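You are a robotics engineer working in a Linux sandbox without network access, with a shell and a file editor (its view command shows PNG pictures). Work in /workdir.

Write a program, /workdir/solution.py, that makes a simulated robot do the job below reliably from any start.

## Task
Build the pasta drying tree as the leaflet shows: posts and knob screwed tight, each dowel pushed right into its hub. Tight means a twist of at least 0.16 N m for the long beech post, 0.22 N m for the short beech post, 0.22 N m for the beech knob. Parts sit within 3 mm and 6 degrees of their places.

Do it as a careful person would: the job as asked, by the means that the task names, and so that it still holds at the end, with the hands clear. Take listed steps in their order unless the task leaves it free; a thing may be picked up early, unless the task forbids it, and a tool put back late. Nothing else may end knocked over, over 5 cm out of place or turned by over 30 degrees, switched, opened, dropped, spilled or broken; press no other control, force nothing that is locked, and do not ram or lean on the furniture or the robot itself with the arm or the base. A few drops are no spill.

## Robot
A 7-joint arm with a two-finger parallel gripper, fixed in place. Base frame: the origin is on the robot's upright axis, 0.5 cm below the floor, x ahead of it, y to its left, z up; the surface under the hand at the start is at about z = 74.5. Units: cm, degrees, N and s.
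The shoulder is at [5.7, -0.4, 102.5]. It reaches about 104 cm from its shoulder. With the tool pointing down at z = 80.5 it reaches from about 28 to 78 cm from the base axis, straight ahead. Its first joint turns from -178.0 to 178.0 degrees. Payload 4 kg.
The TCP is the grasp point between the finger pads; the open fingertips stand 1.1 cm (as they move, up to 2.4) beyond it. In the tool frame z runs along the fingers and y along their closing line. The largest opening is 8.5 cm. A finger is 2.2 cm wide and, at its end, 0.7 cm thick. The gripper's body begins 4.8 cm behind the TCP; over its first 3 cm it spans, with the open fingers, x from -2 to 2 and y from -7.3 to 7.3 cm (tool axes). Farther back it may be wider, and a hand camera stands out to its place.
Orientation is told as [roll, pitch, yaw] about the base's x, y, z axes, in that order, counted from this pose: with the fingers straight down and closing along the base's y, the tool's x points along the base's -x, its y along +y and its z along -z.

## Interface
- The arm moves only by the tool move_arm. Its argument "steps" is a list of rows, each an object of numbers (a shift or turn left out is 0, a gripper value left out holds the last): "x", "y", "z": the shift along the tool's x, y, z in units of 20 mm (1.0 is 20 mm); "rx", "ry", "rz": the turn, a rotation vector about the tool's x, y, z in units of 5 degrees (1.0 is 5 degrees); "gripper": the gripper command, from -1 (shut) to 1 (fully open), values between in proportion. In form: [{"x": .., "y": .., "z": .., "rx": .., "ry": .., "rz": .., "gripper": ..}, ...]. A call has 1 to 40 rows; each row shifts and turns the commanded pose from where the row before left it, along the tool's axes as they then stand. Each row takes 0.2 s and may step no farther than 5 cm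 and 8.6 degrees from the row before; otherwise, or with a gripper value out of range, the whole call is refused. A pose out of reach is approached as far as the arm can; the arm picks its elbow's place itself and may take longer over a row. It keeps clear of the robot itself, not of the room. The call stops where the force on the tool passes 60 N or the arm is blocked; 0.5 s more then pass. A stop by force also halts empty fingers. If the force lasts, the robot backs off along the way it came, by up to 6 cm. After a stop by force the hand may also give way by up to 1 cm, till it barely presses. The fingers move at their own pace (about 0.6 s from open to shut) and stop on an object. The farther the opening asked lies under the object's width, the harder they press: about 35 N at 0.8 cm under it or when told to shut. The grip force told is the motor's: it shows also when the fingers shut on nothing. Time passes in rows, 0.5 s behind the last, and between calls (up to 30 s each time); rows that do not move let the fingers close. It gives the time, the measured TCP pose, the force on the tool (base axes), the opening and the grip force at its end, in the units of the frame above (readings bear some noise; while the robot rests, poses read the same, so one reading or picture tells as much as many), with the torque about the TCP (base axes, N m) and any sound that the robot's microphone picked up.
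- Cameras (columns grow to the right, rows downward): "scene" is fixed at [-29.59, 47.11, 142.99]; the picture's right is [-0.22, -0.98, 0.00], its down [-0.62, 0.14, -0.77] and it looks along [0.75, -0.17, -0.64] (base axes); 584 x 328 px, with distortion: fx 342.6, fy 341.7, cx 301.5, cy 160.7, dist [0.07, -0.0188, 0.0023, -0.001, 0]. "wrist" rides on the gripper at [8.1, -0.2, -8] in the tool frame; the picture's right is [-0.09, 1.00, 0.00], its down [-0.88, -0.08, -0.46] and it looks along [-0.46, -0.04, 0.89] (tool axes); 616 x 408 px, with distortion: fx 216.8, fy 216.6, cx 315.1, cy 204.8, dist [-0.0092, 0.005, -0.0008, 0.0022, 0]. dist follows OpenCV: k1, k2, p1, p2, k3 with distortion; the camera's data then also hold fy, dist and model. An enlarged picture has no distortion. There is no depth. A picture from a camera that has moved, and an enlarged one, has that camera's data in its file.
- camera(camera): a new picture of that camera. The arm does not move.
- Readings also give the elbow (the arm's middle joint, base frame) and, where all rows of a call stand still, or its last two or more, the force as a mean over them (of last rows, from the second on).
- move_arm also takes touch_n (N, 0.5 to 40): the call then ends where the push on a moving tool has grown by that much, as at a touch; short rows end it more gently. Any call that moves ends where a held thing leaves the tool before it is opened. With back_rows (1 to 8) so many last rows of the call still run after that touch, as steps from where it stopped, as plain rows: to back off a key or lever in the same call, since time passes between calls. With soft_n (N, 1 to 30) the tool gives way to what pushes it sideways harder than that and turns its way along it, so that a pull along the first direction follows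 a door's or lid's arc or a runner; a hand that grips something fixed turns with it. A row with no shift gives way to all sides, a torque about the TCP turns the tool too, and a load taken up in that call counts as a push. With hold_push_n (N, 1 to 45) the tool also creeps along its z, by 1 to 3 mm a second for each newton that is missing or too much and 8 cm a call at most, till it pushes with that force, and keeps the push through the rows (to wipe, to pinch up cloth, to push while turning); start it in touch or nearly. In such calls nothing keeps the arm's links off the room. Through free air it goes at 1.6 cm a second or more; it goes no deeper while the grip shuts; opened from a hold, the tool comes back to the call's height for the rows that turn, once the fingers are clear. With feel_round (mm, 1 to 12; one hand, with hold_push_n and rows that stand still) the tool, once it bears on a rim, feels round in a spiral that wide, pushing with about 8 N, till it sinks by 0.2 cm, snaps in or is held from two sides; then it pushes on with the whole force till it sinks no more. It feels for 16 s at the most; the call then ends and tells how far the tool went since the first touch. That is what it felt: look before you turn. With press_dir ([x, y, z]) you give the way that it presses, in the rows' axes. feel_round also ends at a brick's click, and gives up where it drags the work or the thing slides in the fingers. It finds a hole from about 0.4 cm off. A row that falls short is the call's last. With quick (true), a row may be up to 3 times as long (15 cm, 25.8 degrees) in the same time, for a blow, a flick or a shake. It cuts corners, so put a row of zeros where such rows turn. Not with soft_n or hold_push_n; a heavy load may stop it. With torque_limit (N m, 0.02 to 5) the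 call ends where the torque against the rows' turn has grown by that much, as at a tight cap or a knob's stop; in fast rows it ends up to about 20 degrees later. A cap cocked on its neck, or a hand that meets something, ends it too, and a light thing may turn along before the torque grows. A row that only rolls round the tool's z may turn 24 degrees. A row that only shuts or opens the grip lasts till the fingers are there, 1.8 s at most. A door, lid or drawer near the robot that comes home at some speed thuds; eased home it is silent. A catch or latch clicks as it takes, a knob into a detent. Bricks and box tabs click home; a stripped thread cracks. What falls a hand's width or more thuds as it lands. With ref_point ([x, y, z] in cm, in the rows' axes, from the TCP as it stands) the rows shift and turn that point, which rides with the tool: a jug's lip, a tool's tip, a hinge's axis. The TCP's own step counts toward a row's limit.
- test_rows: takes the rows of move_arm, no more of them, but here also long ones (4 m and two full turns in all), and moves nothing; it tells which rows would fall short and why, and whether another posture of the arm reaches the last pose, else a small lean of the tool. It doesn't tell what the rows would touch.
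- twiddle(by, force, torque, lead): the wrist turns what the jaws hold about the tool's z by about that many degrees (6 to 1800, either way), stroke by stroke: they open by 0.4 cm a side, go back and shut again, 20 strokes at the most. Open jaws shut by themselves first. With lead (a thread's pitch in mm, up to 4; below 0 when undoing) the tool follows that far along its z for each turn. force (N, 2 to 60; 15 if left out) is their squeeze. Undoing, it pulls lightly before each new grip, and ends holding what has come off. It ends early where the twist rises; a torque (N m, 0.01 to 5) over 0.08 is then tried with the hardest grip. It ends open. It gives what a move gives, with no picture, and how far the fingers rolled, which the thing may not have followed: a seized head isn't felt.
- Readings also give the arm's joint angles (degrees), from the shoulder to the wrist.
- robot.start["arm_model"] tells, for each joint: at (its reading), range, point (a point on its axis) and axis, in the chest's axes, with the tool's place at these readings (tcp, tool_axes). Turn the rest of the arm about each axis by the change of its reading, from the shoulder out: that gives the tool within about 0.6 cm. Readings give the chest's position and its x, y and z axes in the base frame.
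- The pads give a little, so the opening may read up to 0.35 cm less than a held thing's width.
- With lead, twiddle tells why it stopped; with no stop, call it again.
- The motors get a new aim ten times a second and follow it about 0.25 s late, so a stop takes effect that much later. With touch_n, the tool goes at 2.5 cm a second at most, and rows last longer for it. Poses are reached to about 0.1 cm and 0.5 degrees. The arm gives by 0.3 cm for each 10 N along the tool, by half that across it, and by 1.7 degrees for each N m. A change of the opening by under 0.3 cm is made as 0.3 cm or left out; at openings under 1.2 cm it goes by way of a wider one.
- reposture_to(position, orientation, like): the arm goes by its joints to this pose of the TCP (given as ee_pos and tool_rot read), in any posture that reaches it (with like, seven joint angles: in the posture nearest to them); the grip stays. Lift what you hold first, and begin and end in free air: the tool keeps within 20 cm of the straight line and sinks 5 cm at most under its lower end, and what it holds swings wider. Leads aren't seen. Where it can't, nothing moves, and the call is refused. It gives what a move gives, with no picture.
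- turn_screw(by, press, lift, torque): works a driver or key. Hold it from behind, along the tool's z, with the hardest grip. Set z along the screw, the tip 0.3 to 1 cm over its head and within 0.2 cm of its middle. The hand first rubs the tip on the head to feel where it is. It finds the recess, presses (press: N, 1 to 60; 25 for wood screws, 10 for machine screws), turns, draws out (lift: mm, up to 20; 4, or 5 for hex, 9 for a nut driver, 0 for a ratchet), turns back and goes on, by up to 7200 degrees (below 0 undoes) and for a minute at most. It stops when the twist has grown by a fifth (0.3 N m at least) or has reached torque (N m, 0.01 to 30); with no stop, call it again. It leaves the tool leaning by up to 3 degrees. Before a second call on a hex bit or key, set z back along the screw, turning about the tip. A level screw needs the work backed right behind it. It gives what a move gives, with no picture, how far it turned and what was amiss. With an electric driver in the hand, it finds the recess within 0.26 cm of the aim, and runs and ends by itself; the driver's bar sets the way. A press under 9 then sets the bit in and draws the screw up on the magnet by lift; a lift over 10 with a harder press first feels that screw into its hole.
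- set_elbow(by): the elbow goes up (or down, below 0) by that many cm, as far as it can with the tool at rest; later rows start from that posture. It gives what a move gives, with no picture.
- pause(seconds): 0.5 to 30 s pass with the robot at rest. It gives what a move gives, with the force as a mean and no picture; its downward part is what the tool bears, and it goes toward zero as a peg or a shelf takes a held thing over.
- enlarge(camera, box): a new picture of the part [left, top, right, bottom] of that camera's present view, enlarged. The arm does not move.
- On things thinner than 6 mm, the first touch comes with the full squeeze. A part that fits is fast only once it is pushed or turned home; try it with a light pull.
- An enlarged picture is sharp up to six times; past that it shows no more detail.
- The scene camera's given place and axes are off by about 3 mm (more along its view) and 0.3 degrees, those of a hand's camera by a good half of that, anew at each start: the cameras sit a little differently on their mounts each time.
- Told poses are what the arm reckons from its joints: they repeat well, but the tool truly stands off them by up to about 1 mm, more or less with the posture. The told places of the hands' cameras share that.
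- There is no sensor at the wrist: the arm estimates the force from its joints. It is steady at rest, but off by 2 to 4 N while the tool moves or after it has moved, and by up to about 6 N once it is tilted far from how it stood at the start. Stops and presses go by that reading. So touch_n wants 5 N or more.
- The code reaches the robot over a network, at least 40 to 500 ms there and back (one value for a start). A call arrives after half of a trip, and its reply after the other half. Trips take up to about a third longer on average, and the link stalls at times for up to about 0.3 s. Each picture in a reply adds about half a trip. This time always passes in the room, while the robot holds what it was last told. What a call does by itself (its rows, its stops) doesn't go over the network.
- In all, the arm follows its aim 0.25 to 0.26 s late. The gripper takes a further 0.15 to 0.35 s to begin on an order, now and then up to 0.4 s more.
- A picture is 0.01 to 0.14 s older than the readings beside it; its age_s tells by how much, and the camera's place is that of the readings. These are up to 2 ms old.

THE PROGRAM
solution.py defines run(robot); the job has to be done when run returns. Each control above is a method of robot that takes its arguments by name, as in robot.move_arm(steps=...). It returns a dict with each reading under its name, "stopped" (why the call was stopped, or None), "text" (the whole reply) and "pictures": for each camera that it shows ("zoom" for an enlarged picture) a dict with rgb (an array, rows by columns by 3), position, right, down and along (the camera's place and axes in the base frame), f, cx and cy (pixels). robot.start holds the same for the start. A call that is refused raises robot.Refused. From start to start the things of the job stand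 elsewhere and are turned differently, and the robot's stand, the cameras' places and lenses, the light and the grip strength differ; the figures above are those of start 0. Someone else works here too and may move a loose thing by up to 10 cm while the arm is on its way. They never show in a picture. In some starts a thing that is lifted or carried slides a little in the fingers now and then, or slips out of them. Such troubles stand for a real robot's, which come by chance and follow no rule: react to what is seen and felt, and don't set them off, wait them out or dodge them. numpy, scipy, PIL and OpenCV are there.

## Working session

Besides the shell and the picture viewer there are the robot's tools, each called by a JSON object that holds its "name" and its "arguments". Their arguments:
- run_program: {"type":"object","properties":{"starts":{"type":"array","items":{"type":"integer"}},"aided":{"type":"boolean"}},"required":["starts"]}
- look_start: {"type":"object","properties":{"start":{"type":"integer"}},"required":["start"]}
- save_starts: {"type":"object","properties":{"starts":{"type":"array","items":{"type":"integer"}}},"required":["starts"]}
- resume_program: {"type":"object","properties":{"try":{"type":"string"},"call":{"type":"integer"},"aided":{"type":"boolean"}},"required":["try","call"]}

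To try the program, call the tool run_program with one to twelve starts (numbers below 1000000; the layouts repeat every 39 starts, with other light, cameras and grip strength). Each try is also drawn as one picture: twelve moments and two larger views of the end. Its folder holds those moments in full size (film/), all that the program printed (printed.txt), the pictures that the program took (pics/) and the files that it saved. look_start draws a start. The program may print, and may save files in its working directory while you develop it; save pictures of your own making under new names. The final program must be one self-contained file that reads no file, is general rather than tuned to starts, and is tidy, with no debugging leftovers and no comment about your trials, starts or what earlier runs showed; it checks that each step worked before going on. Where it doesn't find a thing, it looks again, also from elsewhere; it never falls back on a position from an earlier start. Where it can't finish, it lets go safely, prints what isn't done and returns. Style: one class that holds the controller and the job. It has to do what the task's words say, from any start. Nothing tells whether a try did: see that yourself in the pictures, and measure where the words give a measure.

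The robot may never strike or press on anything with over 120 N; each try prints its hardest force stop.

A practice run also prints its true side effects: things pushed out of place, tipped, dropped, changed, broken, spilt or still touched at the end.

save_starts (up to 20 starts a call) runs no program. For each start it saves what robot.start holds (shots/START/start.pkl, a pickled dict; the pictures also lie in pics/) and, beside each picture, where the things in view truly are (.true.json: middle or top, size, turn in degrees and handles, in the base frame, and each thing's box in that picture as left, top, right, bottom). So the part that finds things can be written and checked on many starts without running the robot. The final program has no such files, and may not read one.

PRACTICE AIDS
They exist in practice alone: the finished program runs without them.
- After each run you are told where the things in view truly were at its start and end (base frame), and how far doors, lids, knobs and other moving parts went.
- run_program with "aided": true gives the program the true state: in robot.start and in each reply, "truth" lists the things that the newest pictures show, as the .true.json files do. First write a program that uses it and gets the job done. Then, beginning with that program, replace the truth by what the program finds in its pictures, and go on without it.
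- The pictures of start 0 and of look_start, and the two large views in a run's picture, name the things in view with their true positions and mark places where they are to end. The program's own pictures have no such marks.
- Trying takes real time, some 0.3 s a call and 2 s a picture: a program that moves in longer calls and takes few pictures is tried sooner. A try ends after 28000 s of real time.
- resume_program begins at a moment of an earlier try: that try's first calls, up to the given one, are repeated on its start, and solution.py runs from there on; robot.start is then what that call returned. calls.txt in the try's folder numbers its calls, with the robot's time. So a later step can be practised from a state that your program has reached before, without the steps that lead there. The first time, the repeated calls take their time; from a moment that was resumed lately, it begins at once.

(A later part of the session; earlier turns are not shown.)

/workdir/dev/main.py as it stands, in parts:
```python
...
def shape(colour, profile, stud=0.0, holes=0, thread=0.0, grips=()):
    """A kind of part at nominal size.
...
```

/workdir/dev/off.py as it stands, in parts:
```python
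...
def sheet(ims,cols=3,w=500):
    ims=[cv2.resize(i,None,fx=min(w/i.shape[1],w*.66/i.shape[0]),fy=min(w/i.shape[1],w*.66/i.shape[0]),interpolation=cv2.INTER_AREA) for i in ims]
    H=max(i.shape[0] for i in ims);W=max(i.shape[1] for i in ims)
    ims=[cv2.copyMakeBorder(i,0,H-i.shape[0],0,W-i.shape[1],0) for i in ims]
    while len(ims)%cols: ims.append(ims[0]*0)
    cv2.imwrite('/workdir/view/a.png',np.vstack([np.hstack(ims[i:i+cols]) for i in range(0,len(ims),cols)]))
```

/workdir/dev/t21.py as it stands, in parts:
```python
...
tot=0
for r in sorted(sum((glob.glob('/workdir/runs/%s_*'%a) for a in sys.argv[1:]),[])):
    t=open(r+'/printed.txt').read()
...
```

View /workdir/runs/063_start2244/film.png

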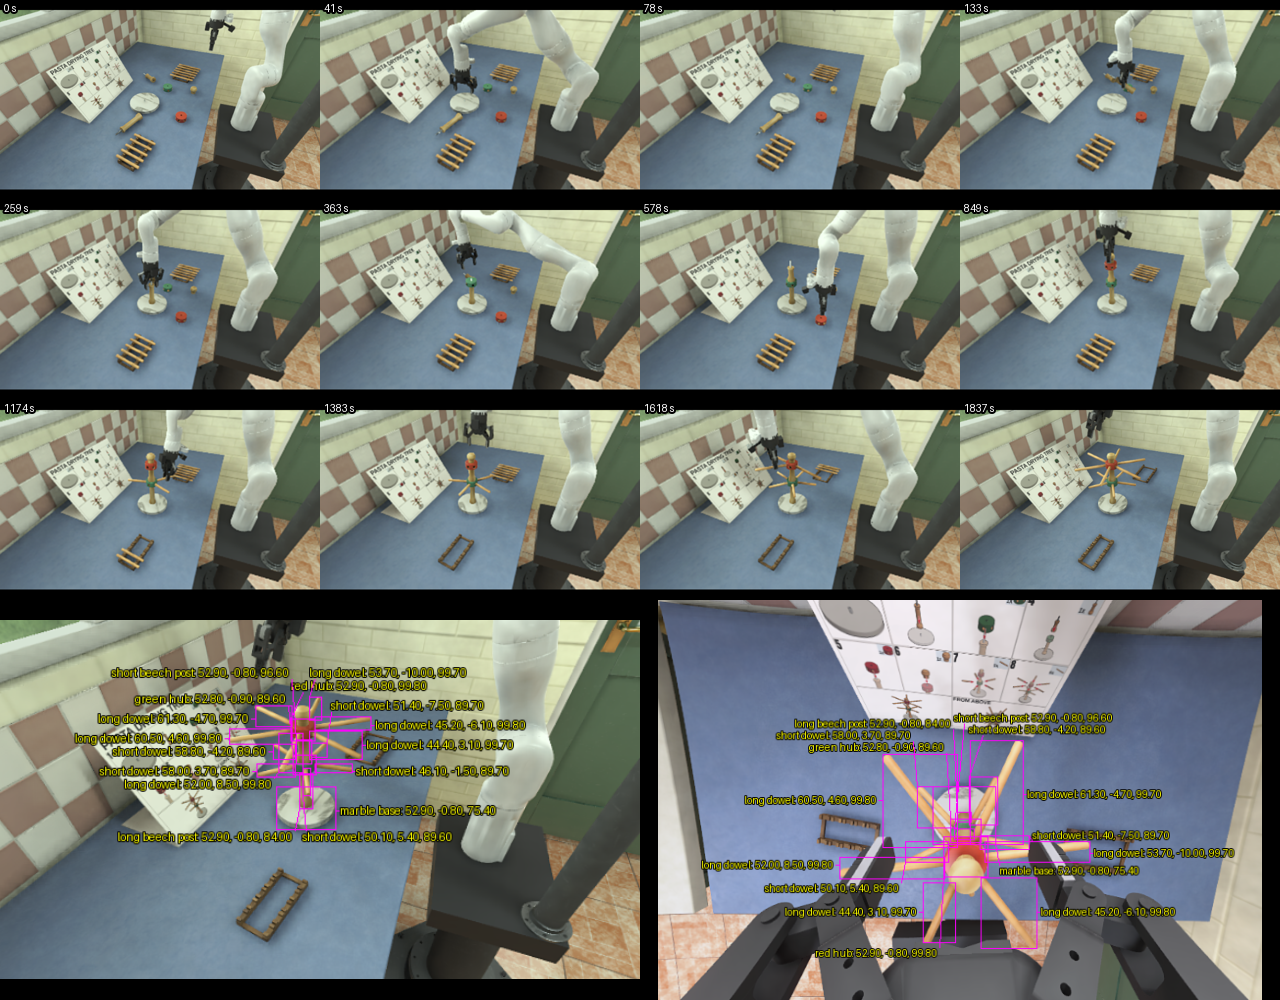

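```bash
cd /workdir && cat > dev/chk.py <<'E'
# chk.py RUN < lines "start  green xyz  5 short xyz  red xyz  6 long xyz"; also tiles the last frames
import sys,json,glob,numpy as np,cv2
def scale(l):
    for f in glob.glob('/workdir/shots/%d/**/*.true.json'%l,recursive=True):
        d=json.load(open(f)); d=d if isinstance(d,list) else next(v for v in d.values() if isinstance(v,list) and v and isinstance(v[0],dict))
        for t in d:
            if 'base' in t['name']: return t['size'][0]/17
for l in sys.stdin:
    v=np.array(l.replace(',',' ').split(),float); s=int(v[0]); p=v[1:].reshape(13,3); S=scale(s%39); o=[]
    for hub,ds,r in((p[0],p[1:6],6.89),(p[6],p[7:],9.39)):
        gap=np.linalg.norm((ds-hub)[:,:2],axis=1)-r*S; dz=ds[:,2]-hub[2]
        o.append('gap %.2f..%.2f dz %.1f..%.1f worst %.2f'%(gap.min(),gap.max(),dz.min(),dz.max(),np.hypot(gap,dz).max()))
    print(s,'S %.3f'%S,'hubs %+.2f |'%(p[6,2]-p[0,2]-10.3*S),' | '.join(o))
E
python dev/chk.py <<'E'
1950 41.0 29.5 91.8 37.1 35.8 91.8 47.9 26.8 91.8 40.5 22.1 91.8 33.8 27.7 91.8 45.8 35.2 91.8 41.0 29.5 102.9 50.8 31.7 102.8 31.1 27.4 102.8 44.0 39.1 102.8 37.9 19.8 102.8 47.8 22.0 102.8 34.2 36.9 102.9
1992 47.6 2.3 90.7 47.4 -4.9 90.7 51.8 8.0 90.7 43.5 8.1 90.7 40.7 0.2 90.7 54.3 -0.1 90.7 47.5 2.3 101.3 57.1 0.2 101.3 38.0 4.3 101.3 40.9 -4.8 101.3 54.1 9.5 101.3 50.4 -7.0 101.3 44.6 11.6 101.4
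2034 52.0 -10.3 91.3 57.0 -5.5 91.3 50.8 -17.2 91.2 45.0 -11.2 91.3 48.9 -4.0 91.3 58.1 -13.6 91.2 51.9 -10.3 101.8 52.2 -0.7 101.8 60.1 -15.3 101.7 43.8 -5.3 101.7 60.3 -5.7 101.7 43.5 -14.8 101.7 51.7 -19.8 101.7
2076 44.5 26.4 89.4 41.5 32.4 89.4 50.5 23.2 89.4 43.4 19.7 89.4 37.8 25.4 89.3 49.4 31.0 89.3 44.5 26.4 99.4 49.2 34.3 99.4 39.7 18.5 99.4 53.7 26.3 99.4 35.3 26.5 99.4 40.1 34.5 99.4 48.9 18.3 99.4
2118 47.6 25.5 89.5 47.4 32.5 89.5 51.9 20.0 89.5 43.8 19.7 89.5 40.9 27.4 89.5 54.2 27.9 89.5 47.7 25.6 99.9 57.1 26.8 99.9 38.3 24.3 99.9 44.0 16.8 99.8 51.4 34.3 99.9 53.4 17.9 99.9 42.0 33.1 99.9
2160 29.8 41.3 89.4 35.9 39.0 89.4 26.3 46.7 89.4 23.5 39.7 89.4 29.4 34.8 89.4 33.9 46.3 89.4 29.9 41.3 99.1 30.0 50.1 99.0 29.7 32.5 99.0 37.5 45.7 99.0 22.2 37.0 99.1 37.4 36.8 99.0 22.2 45.7 99.1
2202 38.4 34.1 92.1 44.9 30.6 92.0 35.2 40.7 92.0 31.1 33.0 92.0 37.1 26.8 92.0 43.7 39.1 92.0 38.4 34.0 103.1 47.5 38.3 103.0 29.3 29.7 102.9 39.3 44.0 103.0 37.5 24.0 103.0 46.7 28.3 103.0 30.1 39.7 103.2
2244 52.8 -0.9 89.6 58.0 3.7 89.7 51.4 -7.5 89.7 46.1 -1.5 89.7 50.1 5.4 89.6 58.8 -4.2 89.6 52.9 -0.8 99.8 61.3 -4.7 99.7 44.4 3.1 99.7 60.5 4.6 99.8 45.2 -6.1 99.8 53.7 -10.0 99.7 52.0 8.5 99.8
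2286 44.3 29.2 91.0 41.6 35.6 91.0 50.2 25.4 90.9 42.6 22.4 90.9 37.3 28.6 90.9 49.6 33.6 90.9 44.3 29.2 101.4 53.7 30.8 101.2 34.9 27.5 101.3 47.5 38.1 101.3 41.1 20.2 101.3 50.5 21.9 101.3 38.1 36.4 101.4
2328 32.5 40.5 88.4 29.4 46.1 88.4 38.2 37.6 88.4 31.6 34.1 88.4 26.1 39.3 88.4 36.9 45.1 88.4 32.4 40.4 97.9 40.2 44.4 97.9 24.6 36.4 97.9 32.9 49.1 97.9 31.9 31.7 97.9 39.7 35.6 97.9 25.0 45.0 97.9
2370 35.4 37.9 88.1 31.6 43.1 88.1 41.5 35.9 88.1 35.4 31.5 88.0 29.3 35.9 88.1 39.2 43.1 88.1 35.4 37.9 97.7 38.5 46.1 97.6 32.3 29.7 97.7 44.0 39.3 97.6 26.7 36.4 97.6 29.7 44.6 97.7 41.0 31.2 97.7
2412 46.8 -6.1 88.7 50.7 -0.6 88.8 46.9 -12.8 88.8 40.4 -8.2 88.8 42.7 -0.7 88.7 53.2 -8.1 88.8 46.8 -6.0 98.8 54.4 -11.2 98.8 39.2 -0.9 98.8 55.0 -2.0 98.8 38.5 -10.0 98.7 46.1 -15.2 98.8 47.5 3.1 98.8
E
cat > dev/ends.py <<'E'
import sys,glob,cv2,numpy as np
ims=[]
for r in sorted(glob.glob('/workdir/runs/%s_*'%sys.argv[1])):
    im=cv2.imread(sorted(glob.glob(r+'/film/*.png'))[-1]); h,w=im.shape[:2]
    im=cv2.resize(im[int(.05*h):int(.8*h),int(.27*w):int(.73*w)],(400,366),interpolation=cv2.INTER_CUBIC)
    cv2.putText(im,r.split('start')[1],(4,20),0,.7,(0,0,255),2); ims.append(im)
while len(ims)%4: ims.append(ims[0]*0)
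cv2.imwrite('/workdir/view/a.png',np.vstack([np.hstack(ims[i:i+4]) for i in range(0,len(ims),4)]))
E
python dev/ends.py 063
```

```text
1950 S 1.071 hubs +0.07 | gap 0.03..0.08 dz 0.0..0.0 worst 0.08 | gap -0.01..0.13 dz -0.1..0.0 worst 0.16
1992 S 1.035 hubs -0.06 | gap -0.05..0.08 dz 0.0..0.0 worst 0.08 | gap -0.03..0.11 dz 0.0..0.1 worst 0.11
2034 S 1.018 hubs +0.02 | gap -0.08..0.05 dz -0.1..0.0 worst 0.13 | gap -0.05..0.05 dz -0.1..0.0 worst 0.11
2076 S 0.976 hubs -0.06 | gap -0.02..0.07 dz -0.1..0.0 worst 0.11 | gap 0.02..0.07 dz 0.0..0.0 worst 0.07
2118 S 1.012 hubs -0.02 | gap -0.04..0.05 dz 0.0..0.0 worst 0.05 | gap -0.08..0.08 dz -0.1..0.0 worst 0.11
2160 S 0.941 hubs +0.01 | gap -0.05..0.03 dz 0.0..0.0 worst 0.05 | gap -0.09..0.03 dz -0.1..0.0 worst 0.14
2202 S 1.071 hubs -0.03 | gap -0.09..0.04 dz -0.1..-0.1 worst 0.13 | gap -0.01..0.02 dz -0.2..0.1 worst 0.20
2244 S 0.988 hubs +0.02 | gap -0.08..0.13 dz 0.0..0.1 worst 0.17 | gap -0.04..0.07 dz -0.1..0.0 worst 0.12
2286 S 1.012 hubs -0.02 | gap -0.08..0.05 dz -0.1..0.0 worst 0.13 | gap -0.04..0.08 dz -0.2..0.0 worst 0.20
2328 S 0.929 hubs -0.07 | gap -0.04..0.11 dz 0.0..0.0 worst 0.11 | gap -0.01..0.04 dz 0.0..0.0 worst 0.04
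2370 S 0.929 hubs +0.03 | gap -0.00..0.04 dz -0.1..0.0 worst 0.10 | gap -0.01..0.10 dz -0.1..0.0 worst 0.14
2412 S 0.976 hubs +0.04 | gap -0.03..0.05 dz 0.0..0.1 worst 0.10 | gap -0.05..0.06 dz -0.1..0.0 worst 0.11
```

View /workdir/view/a.png

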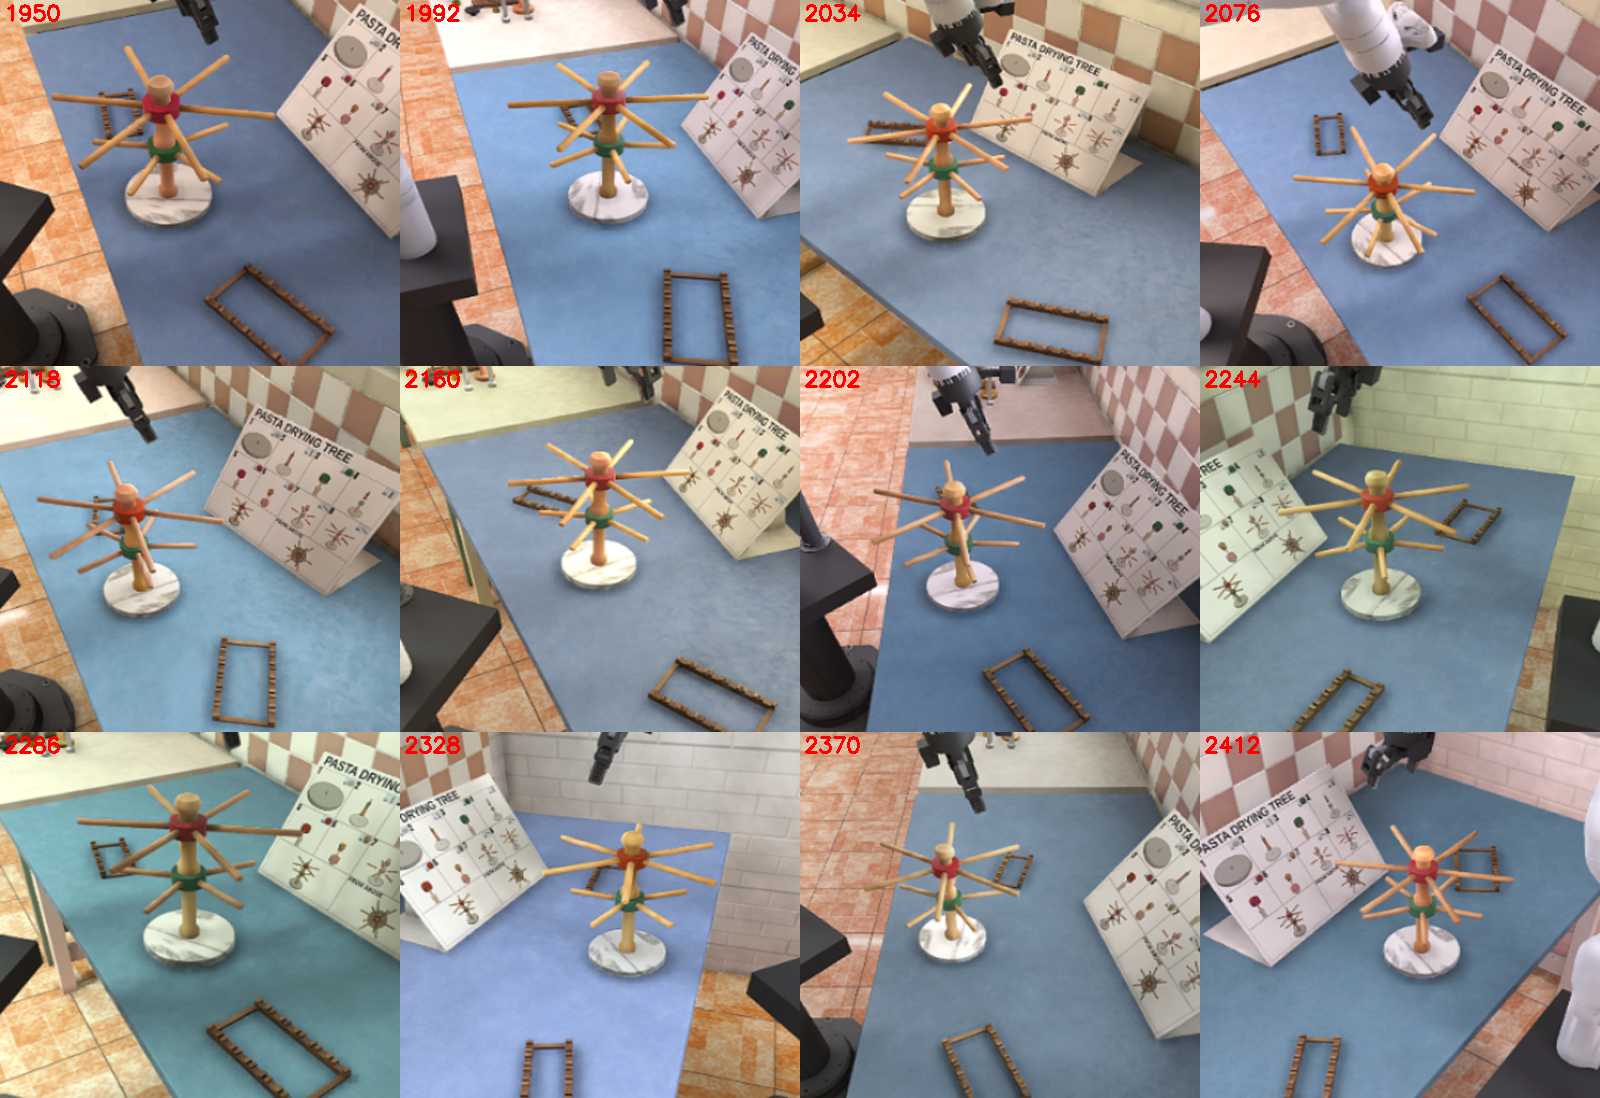

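```bash
cd /workdir && cmp dev/main_063.py solution.py; python -c "print([(2731+42*i,(2731+42*i)%39) for i in range(12)])"; df -h /workdir | tail -1
```

```text
[(2731, 1), (2773, 4), (2815, 7), (2857, 10), (2899, 13), (2941, 16), (2983, 19), (3025, 22), (3067, 25), (3109, 28), (3151, 31), (3193, 34)]
/dev/vda        252G   11G   72G  13% /
```

{"name": "run_program", "arguments": {"starts": [2731,2773,2815,2857,2899,2941,2983,3025,3067,3109,3151,3193]}}

```text
start 2731: the program ran to its end; ended at 2128 s after 802 calls; force stops 0; side effects: none; picture: runs/064_start2731/film.png
truly, at the start (base frame, cm): marble base middle [36.4, 47.6, 76.7], turned 155.0 degrees; green hub middle [16.5, 51.2, 76.4], turned -58.0 degrees; short dowel middle [1.5, 73.3, 77.0], turned -3.0 degrees; short dowel middle [4.8, 73.1, 77.0], turned -3.0 degrees; short dowel middle [8.1, 72.9, 77.0], turned -3.0 degrees; short dowel middle [11.4, 72.7, 77.0], turned -3.0 degrees; short dowel middle [14.7, 72.5, 77.0], turned -3.0 degrees; red hub middle [40.3, 29.8, 76.4], turned -15.0 degrees; long dowel middle [59.3, 35.8, 77.0], turned -38.0 degrees; long dowel middle [61.8, 33.8, 77.0], turned -38.0 degrees; long dowel middle [64.6, 31.7, 77.0], turned -38.0 degrees; long dowel middle [67.2, 29.6, 77.0], turned -38.0 degrees; long dowel middle [69.8, 27.6, 77.0], turned -38.0 degrees; long dowel middle [72.4, 25.5, 77.0], turned -38.0 degrees; long beech post middle [49.3, 60.9, 76.8], turned -156.0 degrees; short beech post middle [26.0, 63.3, 76.8], turned -134.0 degrees
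truly, at the end (base frame, cm): marble base middle [30.1, 41.9, 76.7], turned 143.0 degrees; green hub middle [30.1, 42.0, 91.6], turned -78.0 degrees; short dowel middle [24.8, 46.8, 91.7], turned -133.0 degrees; short dowel middle [37.2, 41.1, 91.6], turned 83.0 degrees; short dowel middle [31.5, 34.9, 91.6], turned 12.0 degrees; short dowel middle [23.9, 38.4, 91.6], turned -60.0 degrees; short dowel middle [33.1, 48.4, 91.6], turned 155.0 degrees; red hub middle [30.1, 41.9, 102.3], turned -23.0 degrees; long dowel middle [37.9, 47.8, 102.3], turned -53.0 degrees; long dowel middle [22.3, 36.1, 102.3], turned 127.0 degrees; long dowel middle [29.0, 51.6, 102.3], turned 6.0 degrees; long dowel middle [31.1, 32.2, 102.3], turned -174.0 degrees; long dowel middle [39.0, 37.9, 102.3], turned -114.0 degrees; long dowel middle [21.1, 45.8, 102.3], turned 67.0 degrees; long beech post middle [30.1, 41.9, 85.7], turned 129.0 degrees; short beech post middle [30.1, 41.9, 98.9], turned 165.0 degrees
Trouble: the long post is not where it was.
The tree is built.

start 2773: the program ran to its end; ended at 1861 s after 723 calls; force stops 0; side effects: none; picture: runs/064_start2773/film.png
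truly, at the start (base frame, cm): marble base middle [51.9, 53.5, 75.7], turned -175.0 degrees; green hub middle [43.1, 26.5, 75.4], turned -40.0 degrees; short dowel middle [13.9, 57.0, 76.0], turned -8.0 degrees; short dowel middle [16.9, 56.6, 76.0], turned -8.0 degrees; short dowel middle [19.9, 56.1, 76.0], turned -8.0 degrees; short dowel middle [22.9, 55.7, 76.0], turned -8.0 degrees; short dowel middle [25.9, 55.3, 76.0], turned -8.0 degrees; red hub middle [30.2, 36.5, 75.4], turned 135.0 degrees; long dowel middle [67.7, 27.3, 76.0], turned -63.0 degrees; long dowel middle [69.1, 24.6, 76.0], turned -63.0 degrees; long dowel middle [70.5, 21.9, 76.0], turned -63.0 degrees; long dowel middle [71.9, 19.2, 76.0], turned -63.0 degrees; long dowel middle [73.3, 16.4, 76.0], turned -63.0 degrees; long dowel middle [74.5, 13.9, 76.0], turned -63.0 degrees; long beech post middle [37.3, 73.4, 75.8], turned 98.0 degrees; short beech post middle [65.0, 45.2, 75.7], turned 78.0 degrees
truly, at the end (base frame, cm): marble base middle [42.8, 30.3, 75.7], turned 175.0 degrees; green hub middle [42.9, 30.3, 89.4], turned -32.0 degrees; short dowel middle [48.4, 26.7, 89.4], turned -123.0 degrees; short dowel middle [40.6, 36.4, 89.4], turned 20.0 degrees; short dowel middle [36.3, 29.9, 89.3], turned 93.0 degrees; short dowel middle [41.2, 23.9, 89.3], turned 164.0 degrees; short dowel middle [48.0, 34.4, 89.4], turned -51.0 degrees; red hub middle [42.8, 30.3, 99.1], turned 59.0 degrees; long dowel middle [47.4, 38.0, 99.1], turned -31.0 degrees; long dowel middle [38.2, 22.7, 99.1], turned 148.0 degrees; long dowel middle [51.7, 30.0, 99.0], turned -92.0 degrees; long dowel middle [33.9, 30.4, 99.1], turned 89.0 degrees; long dowel middle [38.5, 38.1, 99.2], turned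 29.0 degrees; long dowel middle [47.1, 22.5, 99.1], turned -151.0 degrees; long beech post middle [42.8, 30.3, 83.9], turned 86.0 degrees; short beech post middle [42.8, 30.3, 96.0], turned 115.0 degrees
The tree is built.

start 2815: the program ran to its end; ended at 1885 s after 769 calls; force stops 0; side effects: none; picture: runs/064_start2815/film.png
truly, at the start (base frame, cm): marble base middle [47.6, 1.4, 74.9], turned -100.0 degrees; green hub middle [41.4, -16.7, 74.6], turned 63.0 degrees; short dowel middle [46.4, 33.9, 75.2], turned -66.0 degrees; short dowel middle [47.7, 31.1, 75.2], turned -66.0 degrees; short dowel middle [49.0, 28.2, 75.2], turned -66.0 degrees; short dowel middle [50.3, 25.4, 75.2], turned -66.0 degrees; short dowel middle [51.6, 22.6, 75.2], turned -66.0 degrees; red hub middle [44.4, 13.9, 74.6], turned 110.0 degrees; long dowel middle [61.7, -29.3, 75.2], turned -60.0 degrees; long dowel middle [63.3, -32.0, 75.2], turned -60.0 degrees; long dowel middle [64.8, -34.8, 75.2], turned -60.0 degrees; long dowel middle [66.4, -37.5, 75.2], turned -60.0 degrees; long dowel middle [67.9, -40.2, 75.2], turned -60.0 degrees; long dowel middle [69.5, -42.9, 75.2], turned -60.0 degrees; long beech post middle [50.1, -16.9, 75.0], turned -132.0 degrees; short beech post middle [66.2, -2.9, 74.9], turned -52.0 degrees
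truly, at the end (base frame, cm): marble base middle [51.1, -2.4, 74.9], turned -106.0 degrees; green hub middle [51.0, -2.4, 88.9], turned 80.0 degrees; short dowel middle [52.2, 4.3, 88.9], turned -10.0 degrees; short dowel middle [54.1, -8.4, 88.9], turned -153.0 degrees; short dowel middle [46.2, -7.1, 88.9], turned 134.0 degrees; short dowel middle [45.1, 0.8, 88.9], turned 61.0 degrees; short dowel middle [57.7, -1.4, 88.9], turned -82.0 degrees; red hub middle [51.0, -2.4, 99.0], turned 83.0 degrees; long dowel middle [59.5, 1.1, 98.9], turned -68.0 degrees; long dowel middle [42.6, -5.9, 98.9], turned 113.0 degrees; long dowel middle [58.3, -7.9, 98.9], turned -127.0 degrees; long dowel middle [43.7, 3.1, 98.9], turned 53.0 degrees; long dowel middle [49.8, -11.5, 98.9], turned 172.0 degrees; long dowel middle [52.2, 6.7, 98.9], turned -8.0 degrees; long beech post middle [51.1, -2.4, 83.3], turned -35.0 degrees; short beech post middle [51.1, -2.4, 95.8], turned -37.0 degrees
Trouble: the long dowel did not enter its hole.
The tree is built.

start 2857: the program ran to its end; ended at 1763 s after 661 calls; force stops 0; side effects: none; picture: runs/064_start2857/film.png
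truly, at the start (base frame, cm): marble base middle [47.8, 25.2, 75.7], turned -70.0 degrees; green hub middle [31.8, 16.9, 75.4], turned -140.0 degrees; short dowel middle [33.7, 62.6, 76.0], turned -23.0 degrees; short dowel middle [36.6, 61.3, 76.0], turned -23.0 degrees; short dowel middle [39.4, 60.2, 76.0], turned -23.0 degrees; short dowel middle [42.6, 58.8, 76.0], turned -23.0 degrees; short dowel middle [45.6, 57.6, 76.0], turned -23.0 degrees; red hub middle [33.6, 39.5, 75.4], turned 76.0 degrees; long dowel middle [63.6, 4.7, 76.0], turned -57.0 degrees; long dowel middle [65.2, 2.2, 76.0], turned -57.0 degrees; long dowel middle [67.1, -0.7, 76.0], turned -57.0 degrees; long dowel middle [68.9, -3.4, 76.0], turned -57.0 degrees; long dowel middle [70.7, -6.0, 76.0], turned -57.0 degrees; long dowel middle [72.5, -8.7, 76.0], turned -57.0 degrees; long beech post middle [60.8, 19.2, 75.8], turned -114.0 degrees; short beech post middle [53.1, 52.0, 75.8], turned -142.0 degrees
truly, at the end (base frame, cm): marble base middle [46.4, 24.4, 75.7], turned -118.0 degrees; green hub middle [46.4, 24.4, 90.3], turned 175.0 degrees; short dowel middle [44.7, 31.2, 90.3], turned -166.0 degrees; short dowel middle [51.6, 19.9, 90.3], turned 49.0 degrees; short dowel middle [43.6, 18.0, 90.3], turned -23.0 degrees; short dowel middle [39.4, 24.9, 90.3], turned -94.0 degrees; short dowel middle [52.3, 28.0, 90.3], turned 121.0 degrees; red hub middle [46.3, 24.4, 100.7], turned 4.0 degrees; long dowel middle [55.8, 25.0, 100.6], turned -87.0 degrees; long dowel middle [36.9, 23.8, 100.7], turned 94.0 degrees; long dowel middle [50.5, 33.0, 100.7], turned -26.0 degrees; long dowel middle [42.0, 16.0, 100.7], turned 153.0 degrees; long dowel middle [51.5, 16.5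, 100.6], turned -147.0 degrees; long dowel middle [41.1, 32.4, 100.8], turned 33.0 degrees; long beech post middle [46.4, 24.4, 84.5], turned 146.0 degrees; short beech post middle [46.4, 24.4, 97.4], turned 100.0 degrees
The tree is built.

start 2899: the program ran to its end; ended at 1936 s after 775 calls; force stops 0; side effects: none; picture: runs/064_start2899/film.png
truly, at the start (base frame, cm): marble base middle [41.7, 56.4, 76.5], turned -32.0 degrees; green hub middle [34.3, 30.4, 76.2], turned 131.0 degrees; short dowel middle [3.4, 74.1, 76.8], turned -34.0 degrees; short dowel middle [6.1, 72.2, 76.8], turned -34.0 degrees; short dowel middle [9.0, 70.3, 76.8], turned -34.0 degrees; short dowel middle [11.7, 68.5, 76.8], turned -34.0 degrees; short dowel middle [14.5, 66.7, 76.8], turned -34.0 degrees; red hub middle [23.2, 44.6, 76.2], turned 59.0 degrees; long dowel middle [46.4, 26.3, 76.8], turned -28.0 degrees; long dowel middle [49.3, 24.8, 76.8], turned -28.0 degrees; long dowel middle [52.2, 23.3, 76.8], turned -28.0 degrees; long dowel middle [55.1, 21.8, 76.8], turned -28.0 degrees; long dowel middle [58.0, 20.2, 76.8], turned -28.0 degrees; long dowel middle [60.9, 18.7, 76.8], turned -28.0 degrees; long beech post middle [55.4, 42.3, 76.6], turned 112.0 degrees; short beech post middle [26.6, 61.9, 76.6], turned 108.0 degrees
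truly, at the end (base frame, cm): marble base middle [26.9, 42.4, 76.5], turned -96.0 degrees; green hub middle [26.9, 42.3, 91.3], turned 52.0 degrees; short dowel middle [22.8, 48.1, 91.3], turned -144.0 degrees; short dowel middle [33.5, 40.0, 91.3], turned 70.0 degrees; short dowel middle [26.7, 35.3, 91.2], turned -2.0 degrees; short dowel middle [20.1, 40.3, 91.2], turned 107.0 degrees; short dowel middle [31.2, 47.9, 91.3], turned -38.0 degrees; red hub middle [26.9, 42.4, 101.8], turned -19.0 degrees; long dowel middle [19.7, 36.1, 101.7], turned 131.0 degrees; long dowel middle [34.2, 48.7, 101.7], turned -49.0 degrees; long dowel middle [28.7, 32.9, 101.7], turned -169.0 degrees; long dowel middle [25.1, 51.8, 101.7], turned 11.0 degrees; long dowel middle [36.0, 39.3, 101.8], turned -109.0 degrees; long dowel middle [17.8, 45.5, 101.8], turned 71.0 degrees; long beech post middle [26.9, 42.4, 85.4], turned -126.0 degrees; short beech post middle [26.9, 42.4, 98.5], turned 62.0 degrees
Trouble: the red hub is not where it was.
The tree is built.

start 2941: the program ran to its end; ended at 1574 s after 619 calls; force stops 0; side effects: none; picture: runs/064_start2941/film.png
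truly, at the start (base frame, cm): marble base middle [47.4, 37.0, 75.1], turned -38.0 degrees; green hub middle [30.2, 45.4, 74.8], turned 59.0 degrees; short dowel middle [19.0, 67.2, 75.4], turned -51.0 degrees; short dowel middle [21.1, 64.6, 75.4], turned -51.0 degrees; short dowel middle [23.1, 62.1, 75.4], turned -51.0 degrees; short dowel middle [25.0, 59.7, 75.4], turned -51.0 degrees; short dowel middle [27.2, 57.0, 75.4], turned -51.0 degrees; red hub middle [44.0, 16.7, 74.8], turned 126.0 degrees; long dowel middle [64.0, 17.9, 75.4], turned -63.0 degrees; long dowel middle [65.4, 15.2, 75.4], turned -63.0 degrees; long dowel middle [67.0, 12.1, 75.4], turned -63.0 degrees; long dowel middle [68.4, 9.2, 75.4], turned -63.0 degrees; long dowel middle [69.9, 6.3, 75.4], turned -63.0 degrees; long dowel middle [71.4, 3.4, 75.4], turned -63.0 degrees; long beech post middle [41.1, 54.4, 75.2], turned -178.0 degrees; short beech post middle [65.2, 34.9, 75.1], turned 129.0 degrees
truly, at the end (base frame, cm): marble base middle [41.6, 32.4, 75.1], turned -43.0 degrees; green hub middle [41.5, 32.5, 89.8], turned 36.0 degrees; short dowel middle [47.2, 28.3, 89.8], turned 54.0 degrees; short dowel middle [39.3, 39.2, 89.8], turned 19.0 degrees; short dowel middle [34.5, 32.4, 89.8], turned 90.0 degrees; short dowel middle [39.4, 25.8, 89.8], turned 162.0 degrees; short dowel middle [47.3, 36.6, 89.7], turned -54.0 degrees; red hub middle [41.6, 32.4, 100.3], turned 123.0 degrees; long dowel middle [45.9, 41.0, 100.3], turned -27.0 degrees; long dowel middle [37.2, 23.8, 100.3], turned 153.0 degrees; long dowel middle [51.2, 32.9, 100.3], turned -87.0 degrees; long dowel middle [32.0, 31.7, 100.3], turned 94.0 degrees; long dowel middle [36.2, 40.3, 100.4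], turned 34.0 degrees; long dowel middle [46.9, 24.3, 100.5], turned -146.0 degrees; long beech post middle [41.6, 32.4, 83.9], turned -103.0 degrees; short beech post middle [41.6, 32.4, 97.0], turned 53.0 degrees
The tree is built.

start 2983: the program ran to its end; ended at 1818 s after 700 calls; force stops 0; side effects: none; picture: runs/064_start2983/film.png
truly, at the start (base frame, cm): marble base middle [56.7, 7.9, 74.7], turned -99.0 degrees; green hub middle [38.4, -10.4, 74.4], turned -40.0 degrees; short dowel middle [54.2, 46.0, 75.0], turned -109.0 degrees; short dowel middle [53.2, 43.2, 75.0], turned -109.0 degrees; short dowel middle [52.2, 40.3, 75.0], turned -109.0 degrees; short dowel middle [51.2, 37.5, 75.0], turned -109.0 degrees; short dowel middle [50.2, 34.6, 75.0], turned -109.0 degrees; red hub middle [34.1, 16.5, 74.4], turned -97.0 degrees; long dowel middle [46.7, -19.3, 75.0], turned -64.0 degrees; long dowel middle [48.1, -22.2, 75.0], turned -64.0 degrees; long dowel middle [49.4, -25.0, 75.0], turned -64.0 degrees; long dowel middle [50.6, -27.5, 75.0], turned -64.0 degrees; long dowel middle [52.0, -30.4, 75.0], turned -64.0 degrees; long dowel middle [53.3, -33.1, 75.0], turned -64.0 degrees; long beech post middle [46.0, 19.3, 74.8], turned 88.0 degrees; short beech post middle [62.4, -13.0, 74.8], turned -46.0 degrees
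truly, at the end (base frame, cm): marble base middle [49.4, 6.6, 74.7], turned -177.0 degrees; green hub middle [49.4, 6.6, 88.3], turned -89.0 degrees; short dowel middle [53.2, 11.8, 88.3], turned 144.0 degrees; short dowel middle [49.5, 0.0, 88.3], turned -180.0 degrees; short dowel middle [43.2, 4.4, 88.3], turned 109.0 degrees; short dowel middle [45.5, 11.8, 88.3], turned 36.0 degrees; short dowel middle [55.6, 4.7, 88.3], turned -106.0 degrees; red hub middle [49.3, 6.6, 98.0], turned 160.0 degrees; long dowel middle [57.7, 3.6, 98.0], turned -110.0 degrees; long dowel middle [40.9, 9.5, 98.0], turned 71.0 degrees; long dowel middle [56.1, 12.4, 98.0], turned -49.0 degrees; long dowel middle [42.6, 0.8, 98.0], turned 131.0 degrees; long dowel middle [51.0, -2.1, 98.0], turned -169.0 degrees; long dowel middle [47.6, 15.3, 98.0], turned 11.0 degrees; long beech post middle [49.4, 6.6, 82.9], turned 69.0 degrees; short beech post middle [49.4, 6.6, 95.0], turned -93.0 degrees
The tree is built.

start 3025: the program ran to its end; ended at 1796 s after 651 calls; force stops 0; side effects: none; picture: runs/064_start3025/film.png
truly, at the start (base frame, cm): marble base middle [48.3, 40.1, 75.7], turned -33.0 degrees; green hub middle [45.2, 16.5, 75.4], turned 138.0 degrees; short dowel middle [9.8, 61.3, 76.0], turned -12.0 degrees; short dowel middle [13.2, 60.6, 76.0], turned -12.0 degrees; short dowel middle [16.8, 59.8, 76.0], turned -12.0 degrees; short dowel middle [20.1, 59.1, 76.0], turned -12.0 degrees; short dowel middle [23.5, 58.3, 76.0], turned -12.0 degrees; red hub middle [35.1, 46.1, 75.4], turned 105.0 degrees; long dowel middle [69.7, 22.4, 76.0], turned -49.0 degrees; long dowel middle [72.0, 19.8, 76.0], turned -49.0 degrees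; long dowel middle [74.2, 17.2, 76.0], turned -49.0 degrees; long dowel middle [76.5, 14.6, 76.0], turned -49.0 degrees; long dowel middle [78.7, 12.0, 76.0], turned -49.0 degrees; long dowel middle [80.9, 9.3, 76.0], turned -49.0 degrees; long beech post middle [61.4, 29.7, 75.8], turned -145.0 degrees; short beech post middle [46.7, 65.4, 75.8], turned 26.0 degrees
truly, at the end (base frame, cm): marble base middle [43.9, 32.0, 75.7], turned -42.0 degrees; green hub middle [44.0, 32.0, 91.2], turned 129.0 degrees; short dowel middle [39.3, 37.7, 91.2], turned 39.0 degrees; short dowel middle [51.1, 29.9, 91.2], turned -106.0 degrees; short dowel middle [44.3, 24.6, 91.2], turned -178.0 degrees; short dowel middle [37.0, 29.4, 91.2], turned 110.0 degrees; short dowel middle [48.1, 38.2, 91.1], turned -33.0 degrees; red hub middle [43.9, 32.0, 102.3], turned 80.0 degrees; long dowel middle [53.4, 35.4, 102.1], turned -70.0 degrees; long dowel middle [34.4, 28.5, 102.2], turned 110.0 degrees; long dowel middle [42.1, 22.1, 102.2], turned 170.0 degrees; long dowel middle [45.8, 41.9, 102.3], turned -11.0 degrees; long dowel middle [51.6, 25.4, 102.2], turned -130.0 degrees; long dowel middle [36.1, 38.4, 102.3], turned 51.0 degrees; long beech post middle [43.9, 32.0, 85.0], turned -91.0 degrees; short beech post middle [43.9, 32.0, 98.8], turned 115.0 degrees
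Trouble: the short post is not where it was.
The tree is built.

start 3067: the program ran to its end; ended at 1966 s after 665 calls; force stops 0; side effects: none; picture: runs/064_start3067/film.png
truly, at the start (base frame, cm): marble base middle [53.5, 5.1, 75.4], turned 172.0 degrees; green hub middle [33.0, 13.5, 75.1], turned 71.0 degrees; short dowel middle [49.9, 43.0, 75.7], turned -85.0 degrees; short dowel middle [50.2, 39.7, 75.7], turned -85.0 degrees; short dowel middle [50.5, 36.4, 75.7], turned -85.0 degrees; short dowel middle [50.8, 33.4, 75.7], turned -85.0 degrees; short dowel middle [51.1, 29.9, 75.7], turned -85.0 degrees; red hub middle [44.4, -16.5, 75.1], turned 141.0 degrees; long dowel middle [46.4, -25.9, 75.7], turned -66.0 degrees; long dowel middle [47.7, -28.9, 75.7], turned -66.0 degrees; long dowel middle [49.0, -31.9, 75.7], turned -66.0 degrees; long dowel middle [50.4, -35.0, 75.7], turned -66.0 degrees; long dowel middle [51.7, -38.0, 75.7], turned -66.0 degrees; long dowel middle [53.0, -41.0, 75.7], turned -66.0 degrees; long beech post middle [53.5, 18.4, 75.5], turned -24.0 degrees; short beech post middle [58.3, -13.8, 75.5], turned -47.0 degrees
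truly, at the end (base frame, cm): marble base middle [53.3, 5.0, 75.4], turned 116.0 degrees; green hub middle [53.3, 5.0, 90.2], turned -9.0 degrees; short dowel middle [56.6, 11.3, 90.2], turned -27.0 degrees; short dowel middle [54.5, -2.0, 90.2], turned -170.0 degrees; short dowel middle [47.0, 1.8, 90.2], turned 117.0 degrees; short dowel middle [48.4, 10.1, 90.2], turned 44.0 degrees; short dowel middle [60.3, 3.8, 90.2], turned -100.0 degrees; red hub middle [53.3, 4.9, 100.8], turned 110.0 degrees; long dowel middle [62.8, 3.2, 100.7], turned -101.0 degrees; long dowel middle [43.8, 6.7, 100.7], turned 79.0 degrees; long dowel middle [59.6, 12.3, 100.7], turned -40.0 degrees; long dowel middle [47.0, -2.4, 100.7], turned 139.0 degrees; long dowel middle [56.6, -4.2, 100.7], turned -161.0 degrees; long dowel middle [50.0, 14.0, 100.8], turned 21.0 degrees; long beech post middle [53.3, 5.0, 84.3], turned 20.0 degrees; short beech post middle [53.3, 5.0, 97.4], turned -10.0 degrees
The tree is built.

start 3109: the program ran to its end; ended at 1726 s after 638 calls; force stops 0; side effects: none; picture: runs/064_start3109/film.png
truly, at the start (base frame, cm): marble base middle [39.0, 41.9, 76.1], turned -146.0 degrees; green hub middle [21.4, 33.5, 75.8], turned 141.0 degrees; short dowel middle [3.0, 67.1, 76.4], turned -44.0 degrees; short dowel middle [5.2, 64.9, 76.4], turned -44.0 degrees; short dowel middle [7.8, 62.5, 76.4], turned -44.0 degrees; short dowel middle [10.0, 60.3, 76.4], turned -44.0 degrees; short dowel middle [12.4, 58.0, 76.4], turned -44.0 degrees; red hub middle [45.2, 20.6, 75.8], turned -58.0 degrees; long dowel middle [59.5, 22.4, 76.4], turned -78.0 degrees; long dowel middle [60.2, 19.0, 76.4], turned -78.0 degrees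; long dowel middle [60.9, 15.8, 76.4], turned -78.0 degrees; long dowel middle [61.6, 12.6, 76.4], turned -78.0 degrees; long dowel middle [62.4, 9.3, 76.4], turned -78.0 degrees; long dowel middle [63.1, 6.1, 76.4], turned -78.0 degrees; long beech post middle [22.8, 55.7, 76.1], turned -79.0 degrees; short beech post middle [51.7, 31.0, 76.1], turned -1.0 degrees
truly, at the end (base frame, cm): marble base middle [35.5, 38.3, 76.1], turned -152.0 degrees; green hub middle [35.5, 38.3, 90.9], turned 124.0 degrees; short dowel middle [31.4, 44.2, 91.0], turned 34.0 degrees; short dowel middle [42.1, 35.8, 90.9], turned -111.0 degrees; short dowel middle [35.2, 31.2, 90.9], turned 177.0 degrees; short dowel middle [28.6, 36.2, 90.9], turned 108.0 degrees; short dowel middle [39.8, 44.0, 90.9], turned -37.0 degrees; red hub middle [35.5, 38.2, 101.5], turned -48.0 degrees; long dowel middle [38.5, 47.4, 101.5], turned -18.0 degrees; long dowel middle [32.5, 29.0, 101.5], turned 163.0 degrees; long dowel middle [44.9, 40.3, 101.5], turned -78.0 degrees; long dowel middle [26.0, 36.1, 101.5], turned 103.0 degrees; long dowel middle [28.9, 45.4, 101.5], turned 43.0 degrees; long dowel middle [42.0, 31.1, 101.5], turned -138.0 degrees; long beech post middle [35.5, 38.3, 85.0], turned 60.0 degrees; short beech post middle [35.5, 38.3, 98.2], turned 26.0 degrees
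The tree is built.

start 3151: the program ran to its end; ended at 2138 s after 764 calls; force stops 0; side effects: none; picture: runs/064_start3151/film.png
truly, at the start (base frame, cm): marble base middle [51.2, -5.0, 74.8], turned -97.0 degrees; green hub middle [35.4, -3.8, 74.5], turned 163.0 degrees; short dowel middle [48.0, 34.2, 75.0], turned -106.0 degrees; short dowel middle [47.2, 31.3, 75.0], turned -106.0 degrees; short dowel middle [46.4, 28.5, 75.0], turned -106.0 degrees; short dowel middle [45.6, 25.6, 75.0], turned -106.0 degrees; short dowel middle [44.7, 22.8, 75.0], turned -106.0 degrees; red hub middle [45.5, 13.6, 74.5], turned 45.0 degrees; long dowel middle [37.0, -34.8, 75.0], turned -84.0 degrees; long dowel middle [37.3, -37.8, 75.0], turned -84.0 degrees; long dowel middle [37.6, -40.7, 75.0], turned -84.0 degrees; long dowel middle [37.9, -43.6, 75.0], turned -84.0 degrees; long dowel middle [38.2, -46.6, 75.0], turned -84.0 degrees; long dowel middle [38.5, -49.5, 75.0], turned -84.0 degrees; long beech post middle [48.3, -24.1, 74.8], turned 62.0 degrees; short beech post middle [66.2, 10.3, 74.8], turned -71.0 degrees
truly, at the end (base frame, cm): marble base middle [52.1, -5.2, 74.8], turned 143.0 degrees; green hub middle [52.1, -5.2, 88.1], turned 54.0 degrees; short dowel middle [55.9, 0.0, 88.1], turned -36.0 degrees; short dowel middle [52.1, -11.6, 88.1], turned 179.0 degrees; short dowel middle [46.1, -7.2, 88.0], turned 108.0 degrees; short dowel middle [48.4, 0.0, 88.0], turned 36.0 degrees; short dowel middle [58.2, -7.2, 88.0], turned -109.0 degrees; red hub middle [52.1, -5.1, 97.6], turned -95.0 degrees; long dowel middle [59.2, -10.1, 97.5], turned -124.0 degrees; long dowel middle [44.9, -0.2, 97.6],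 turned 55.0 degrees; long dowel middle [59.9, -1.4, 97.6], turned -65.0 degrees; long dowel middle [44.2, -8.8, 97.6], turned 114.0 degrees; long dowel middle [51.3, -13.8, 97.6], turned 175.0 degrees; long dowel middle [52.8, 3.5, 97.6], turned -5.0 degrees; long beech post middle [52.1, -5.2, 82.8], turned 100.0 degrees; short beech post middle [52.1, -5.2, 94.6], turned -59.0 degrees
The tree is built.

start 3193: the program ran to its end; ended at 1859 s after 669 calls; force stops 0; side effects: none; picture: runs/064_start3193/film.png
truly, at the start (base frame, cm): marble base middle [59.1, -2.2, 76.6], turned -6.0 degrees; green hub middle [40.0, 2.9, 76.3], turned -94.0 degrees; short dowel middle [45.8, 34.0, 76.8], turned -99.0 degrees; short dowel middle [45.3, 30.9, 76.8], turned -99.0 degrees; short dowel middle [44.9, 27.8, 76.8], turned -99.0 degrees; short dowel middle [44.4, 24.6, 76.8], turned -99.0 degrees; short dowel middle [43.9, 21.5, 76.8], turned -99.0 degrees; red hub middle [35.7, -23.7, 76.3], turned 47.0 degrees; long dowel middle [62.8, -26.7, 76.8], turned -103.0 degrees; long dowel middle [62.1, -29.8, 76.8], turned -103.0 degrees; long dowel middle [61.4, -32.9, 76.8], turned -103.0 degrees; long dowel middle [60.7, -36.0, 76.8], turned -103.0 degrees; long dowel middle [60.0, -39.0, 76.8], turned -103.0 degrees; long dowel middle [59.3, -42.1, 76.8], turned -103.0 degrees; long beech post middle [47.3, -14.5, 76.6], turned -96.0 degrees; short beech post middle [55.2, 15.0, 76.6], turned -8.0 degrees
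truly, at the end (base frame, cm): marble base middle [52.3, -2.0, 76.6], turned -64.0 degrees; green hub middle [52.4, -2.0, 90.8], turned -155.0 degrees; short dowel middle [55.7, 4.0, 90.8], turned -29.0 degrees; short dowel middle [53.2, -8.8, 90.9], turned -173.0 degrees; short dowel middle [46.2, -4.9, 90.9], turned 116.0 degrees; short dowel middle [47.7, 3.1, 90.8], turned 42.0 degrees; short dowel middle [59.1, -3.3, 90.8], turned -101.0 degrees; red hub middle [52.3, -2.0, 101.1], turned 30.0 degrees; long dowel middle [60.4, -6.6, 101.0], turned -120.0 degrees; long dowel middle [44.2, 2.6, 101.0], turned 61.0 degrees; long dowel middle [60.4, 2.7, 101.0], turned -59.0 degrees; long dowel middle [44.3, -6.7, 101.1], turned 121.0 degrees; long dowel middle [52.4, -11.3, 101.0], turned -180.0 degrees; long dowel middle [52.3, 7.4, 100.9], turned 0.0 degrees; long beech post middle [52.3, -2.0, 85.1], turned -99.0 degrees; short beech post middle [52.3, -2.0, 97.8], turned -103.0 degrees
The tree is built.
```

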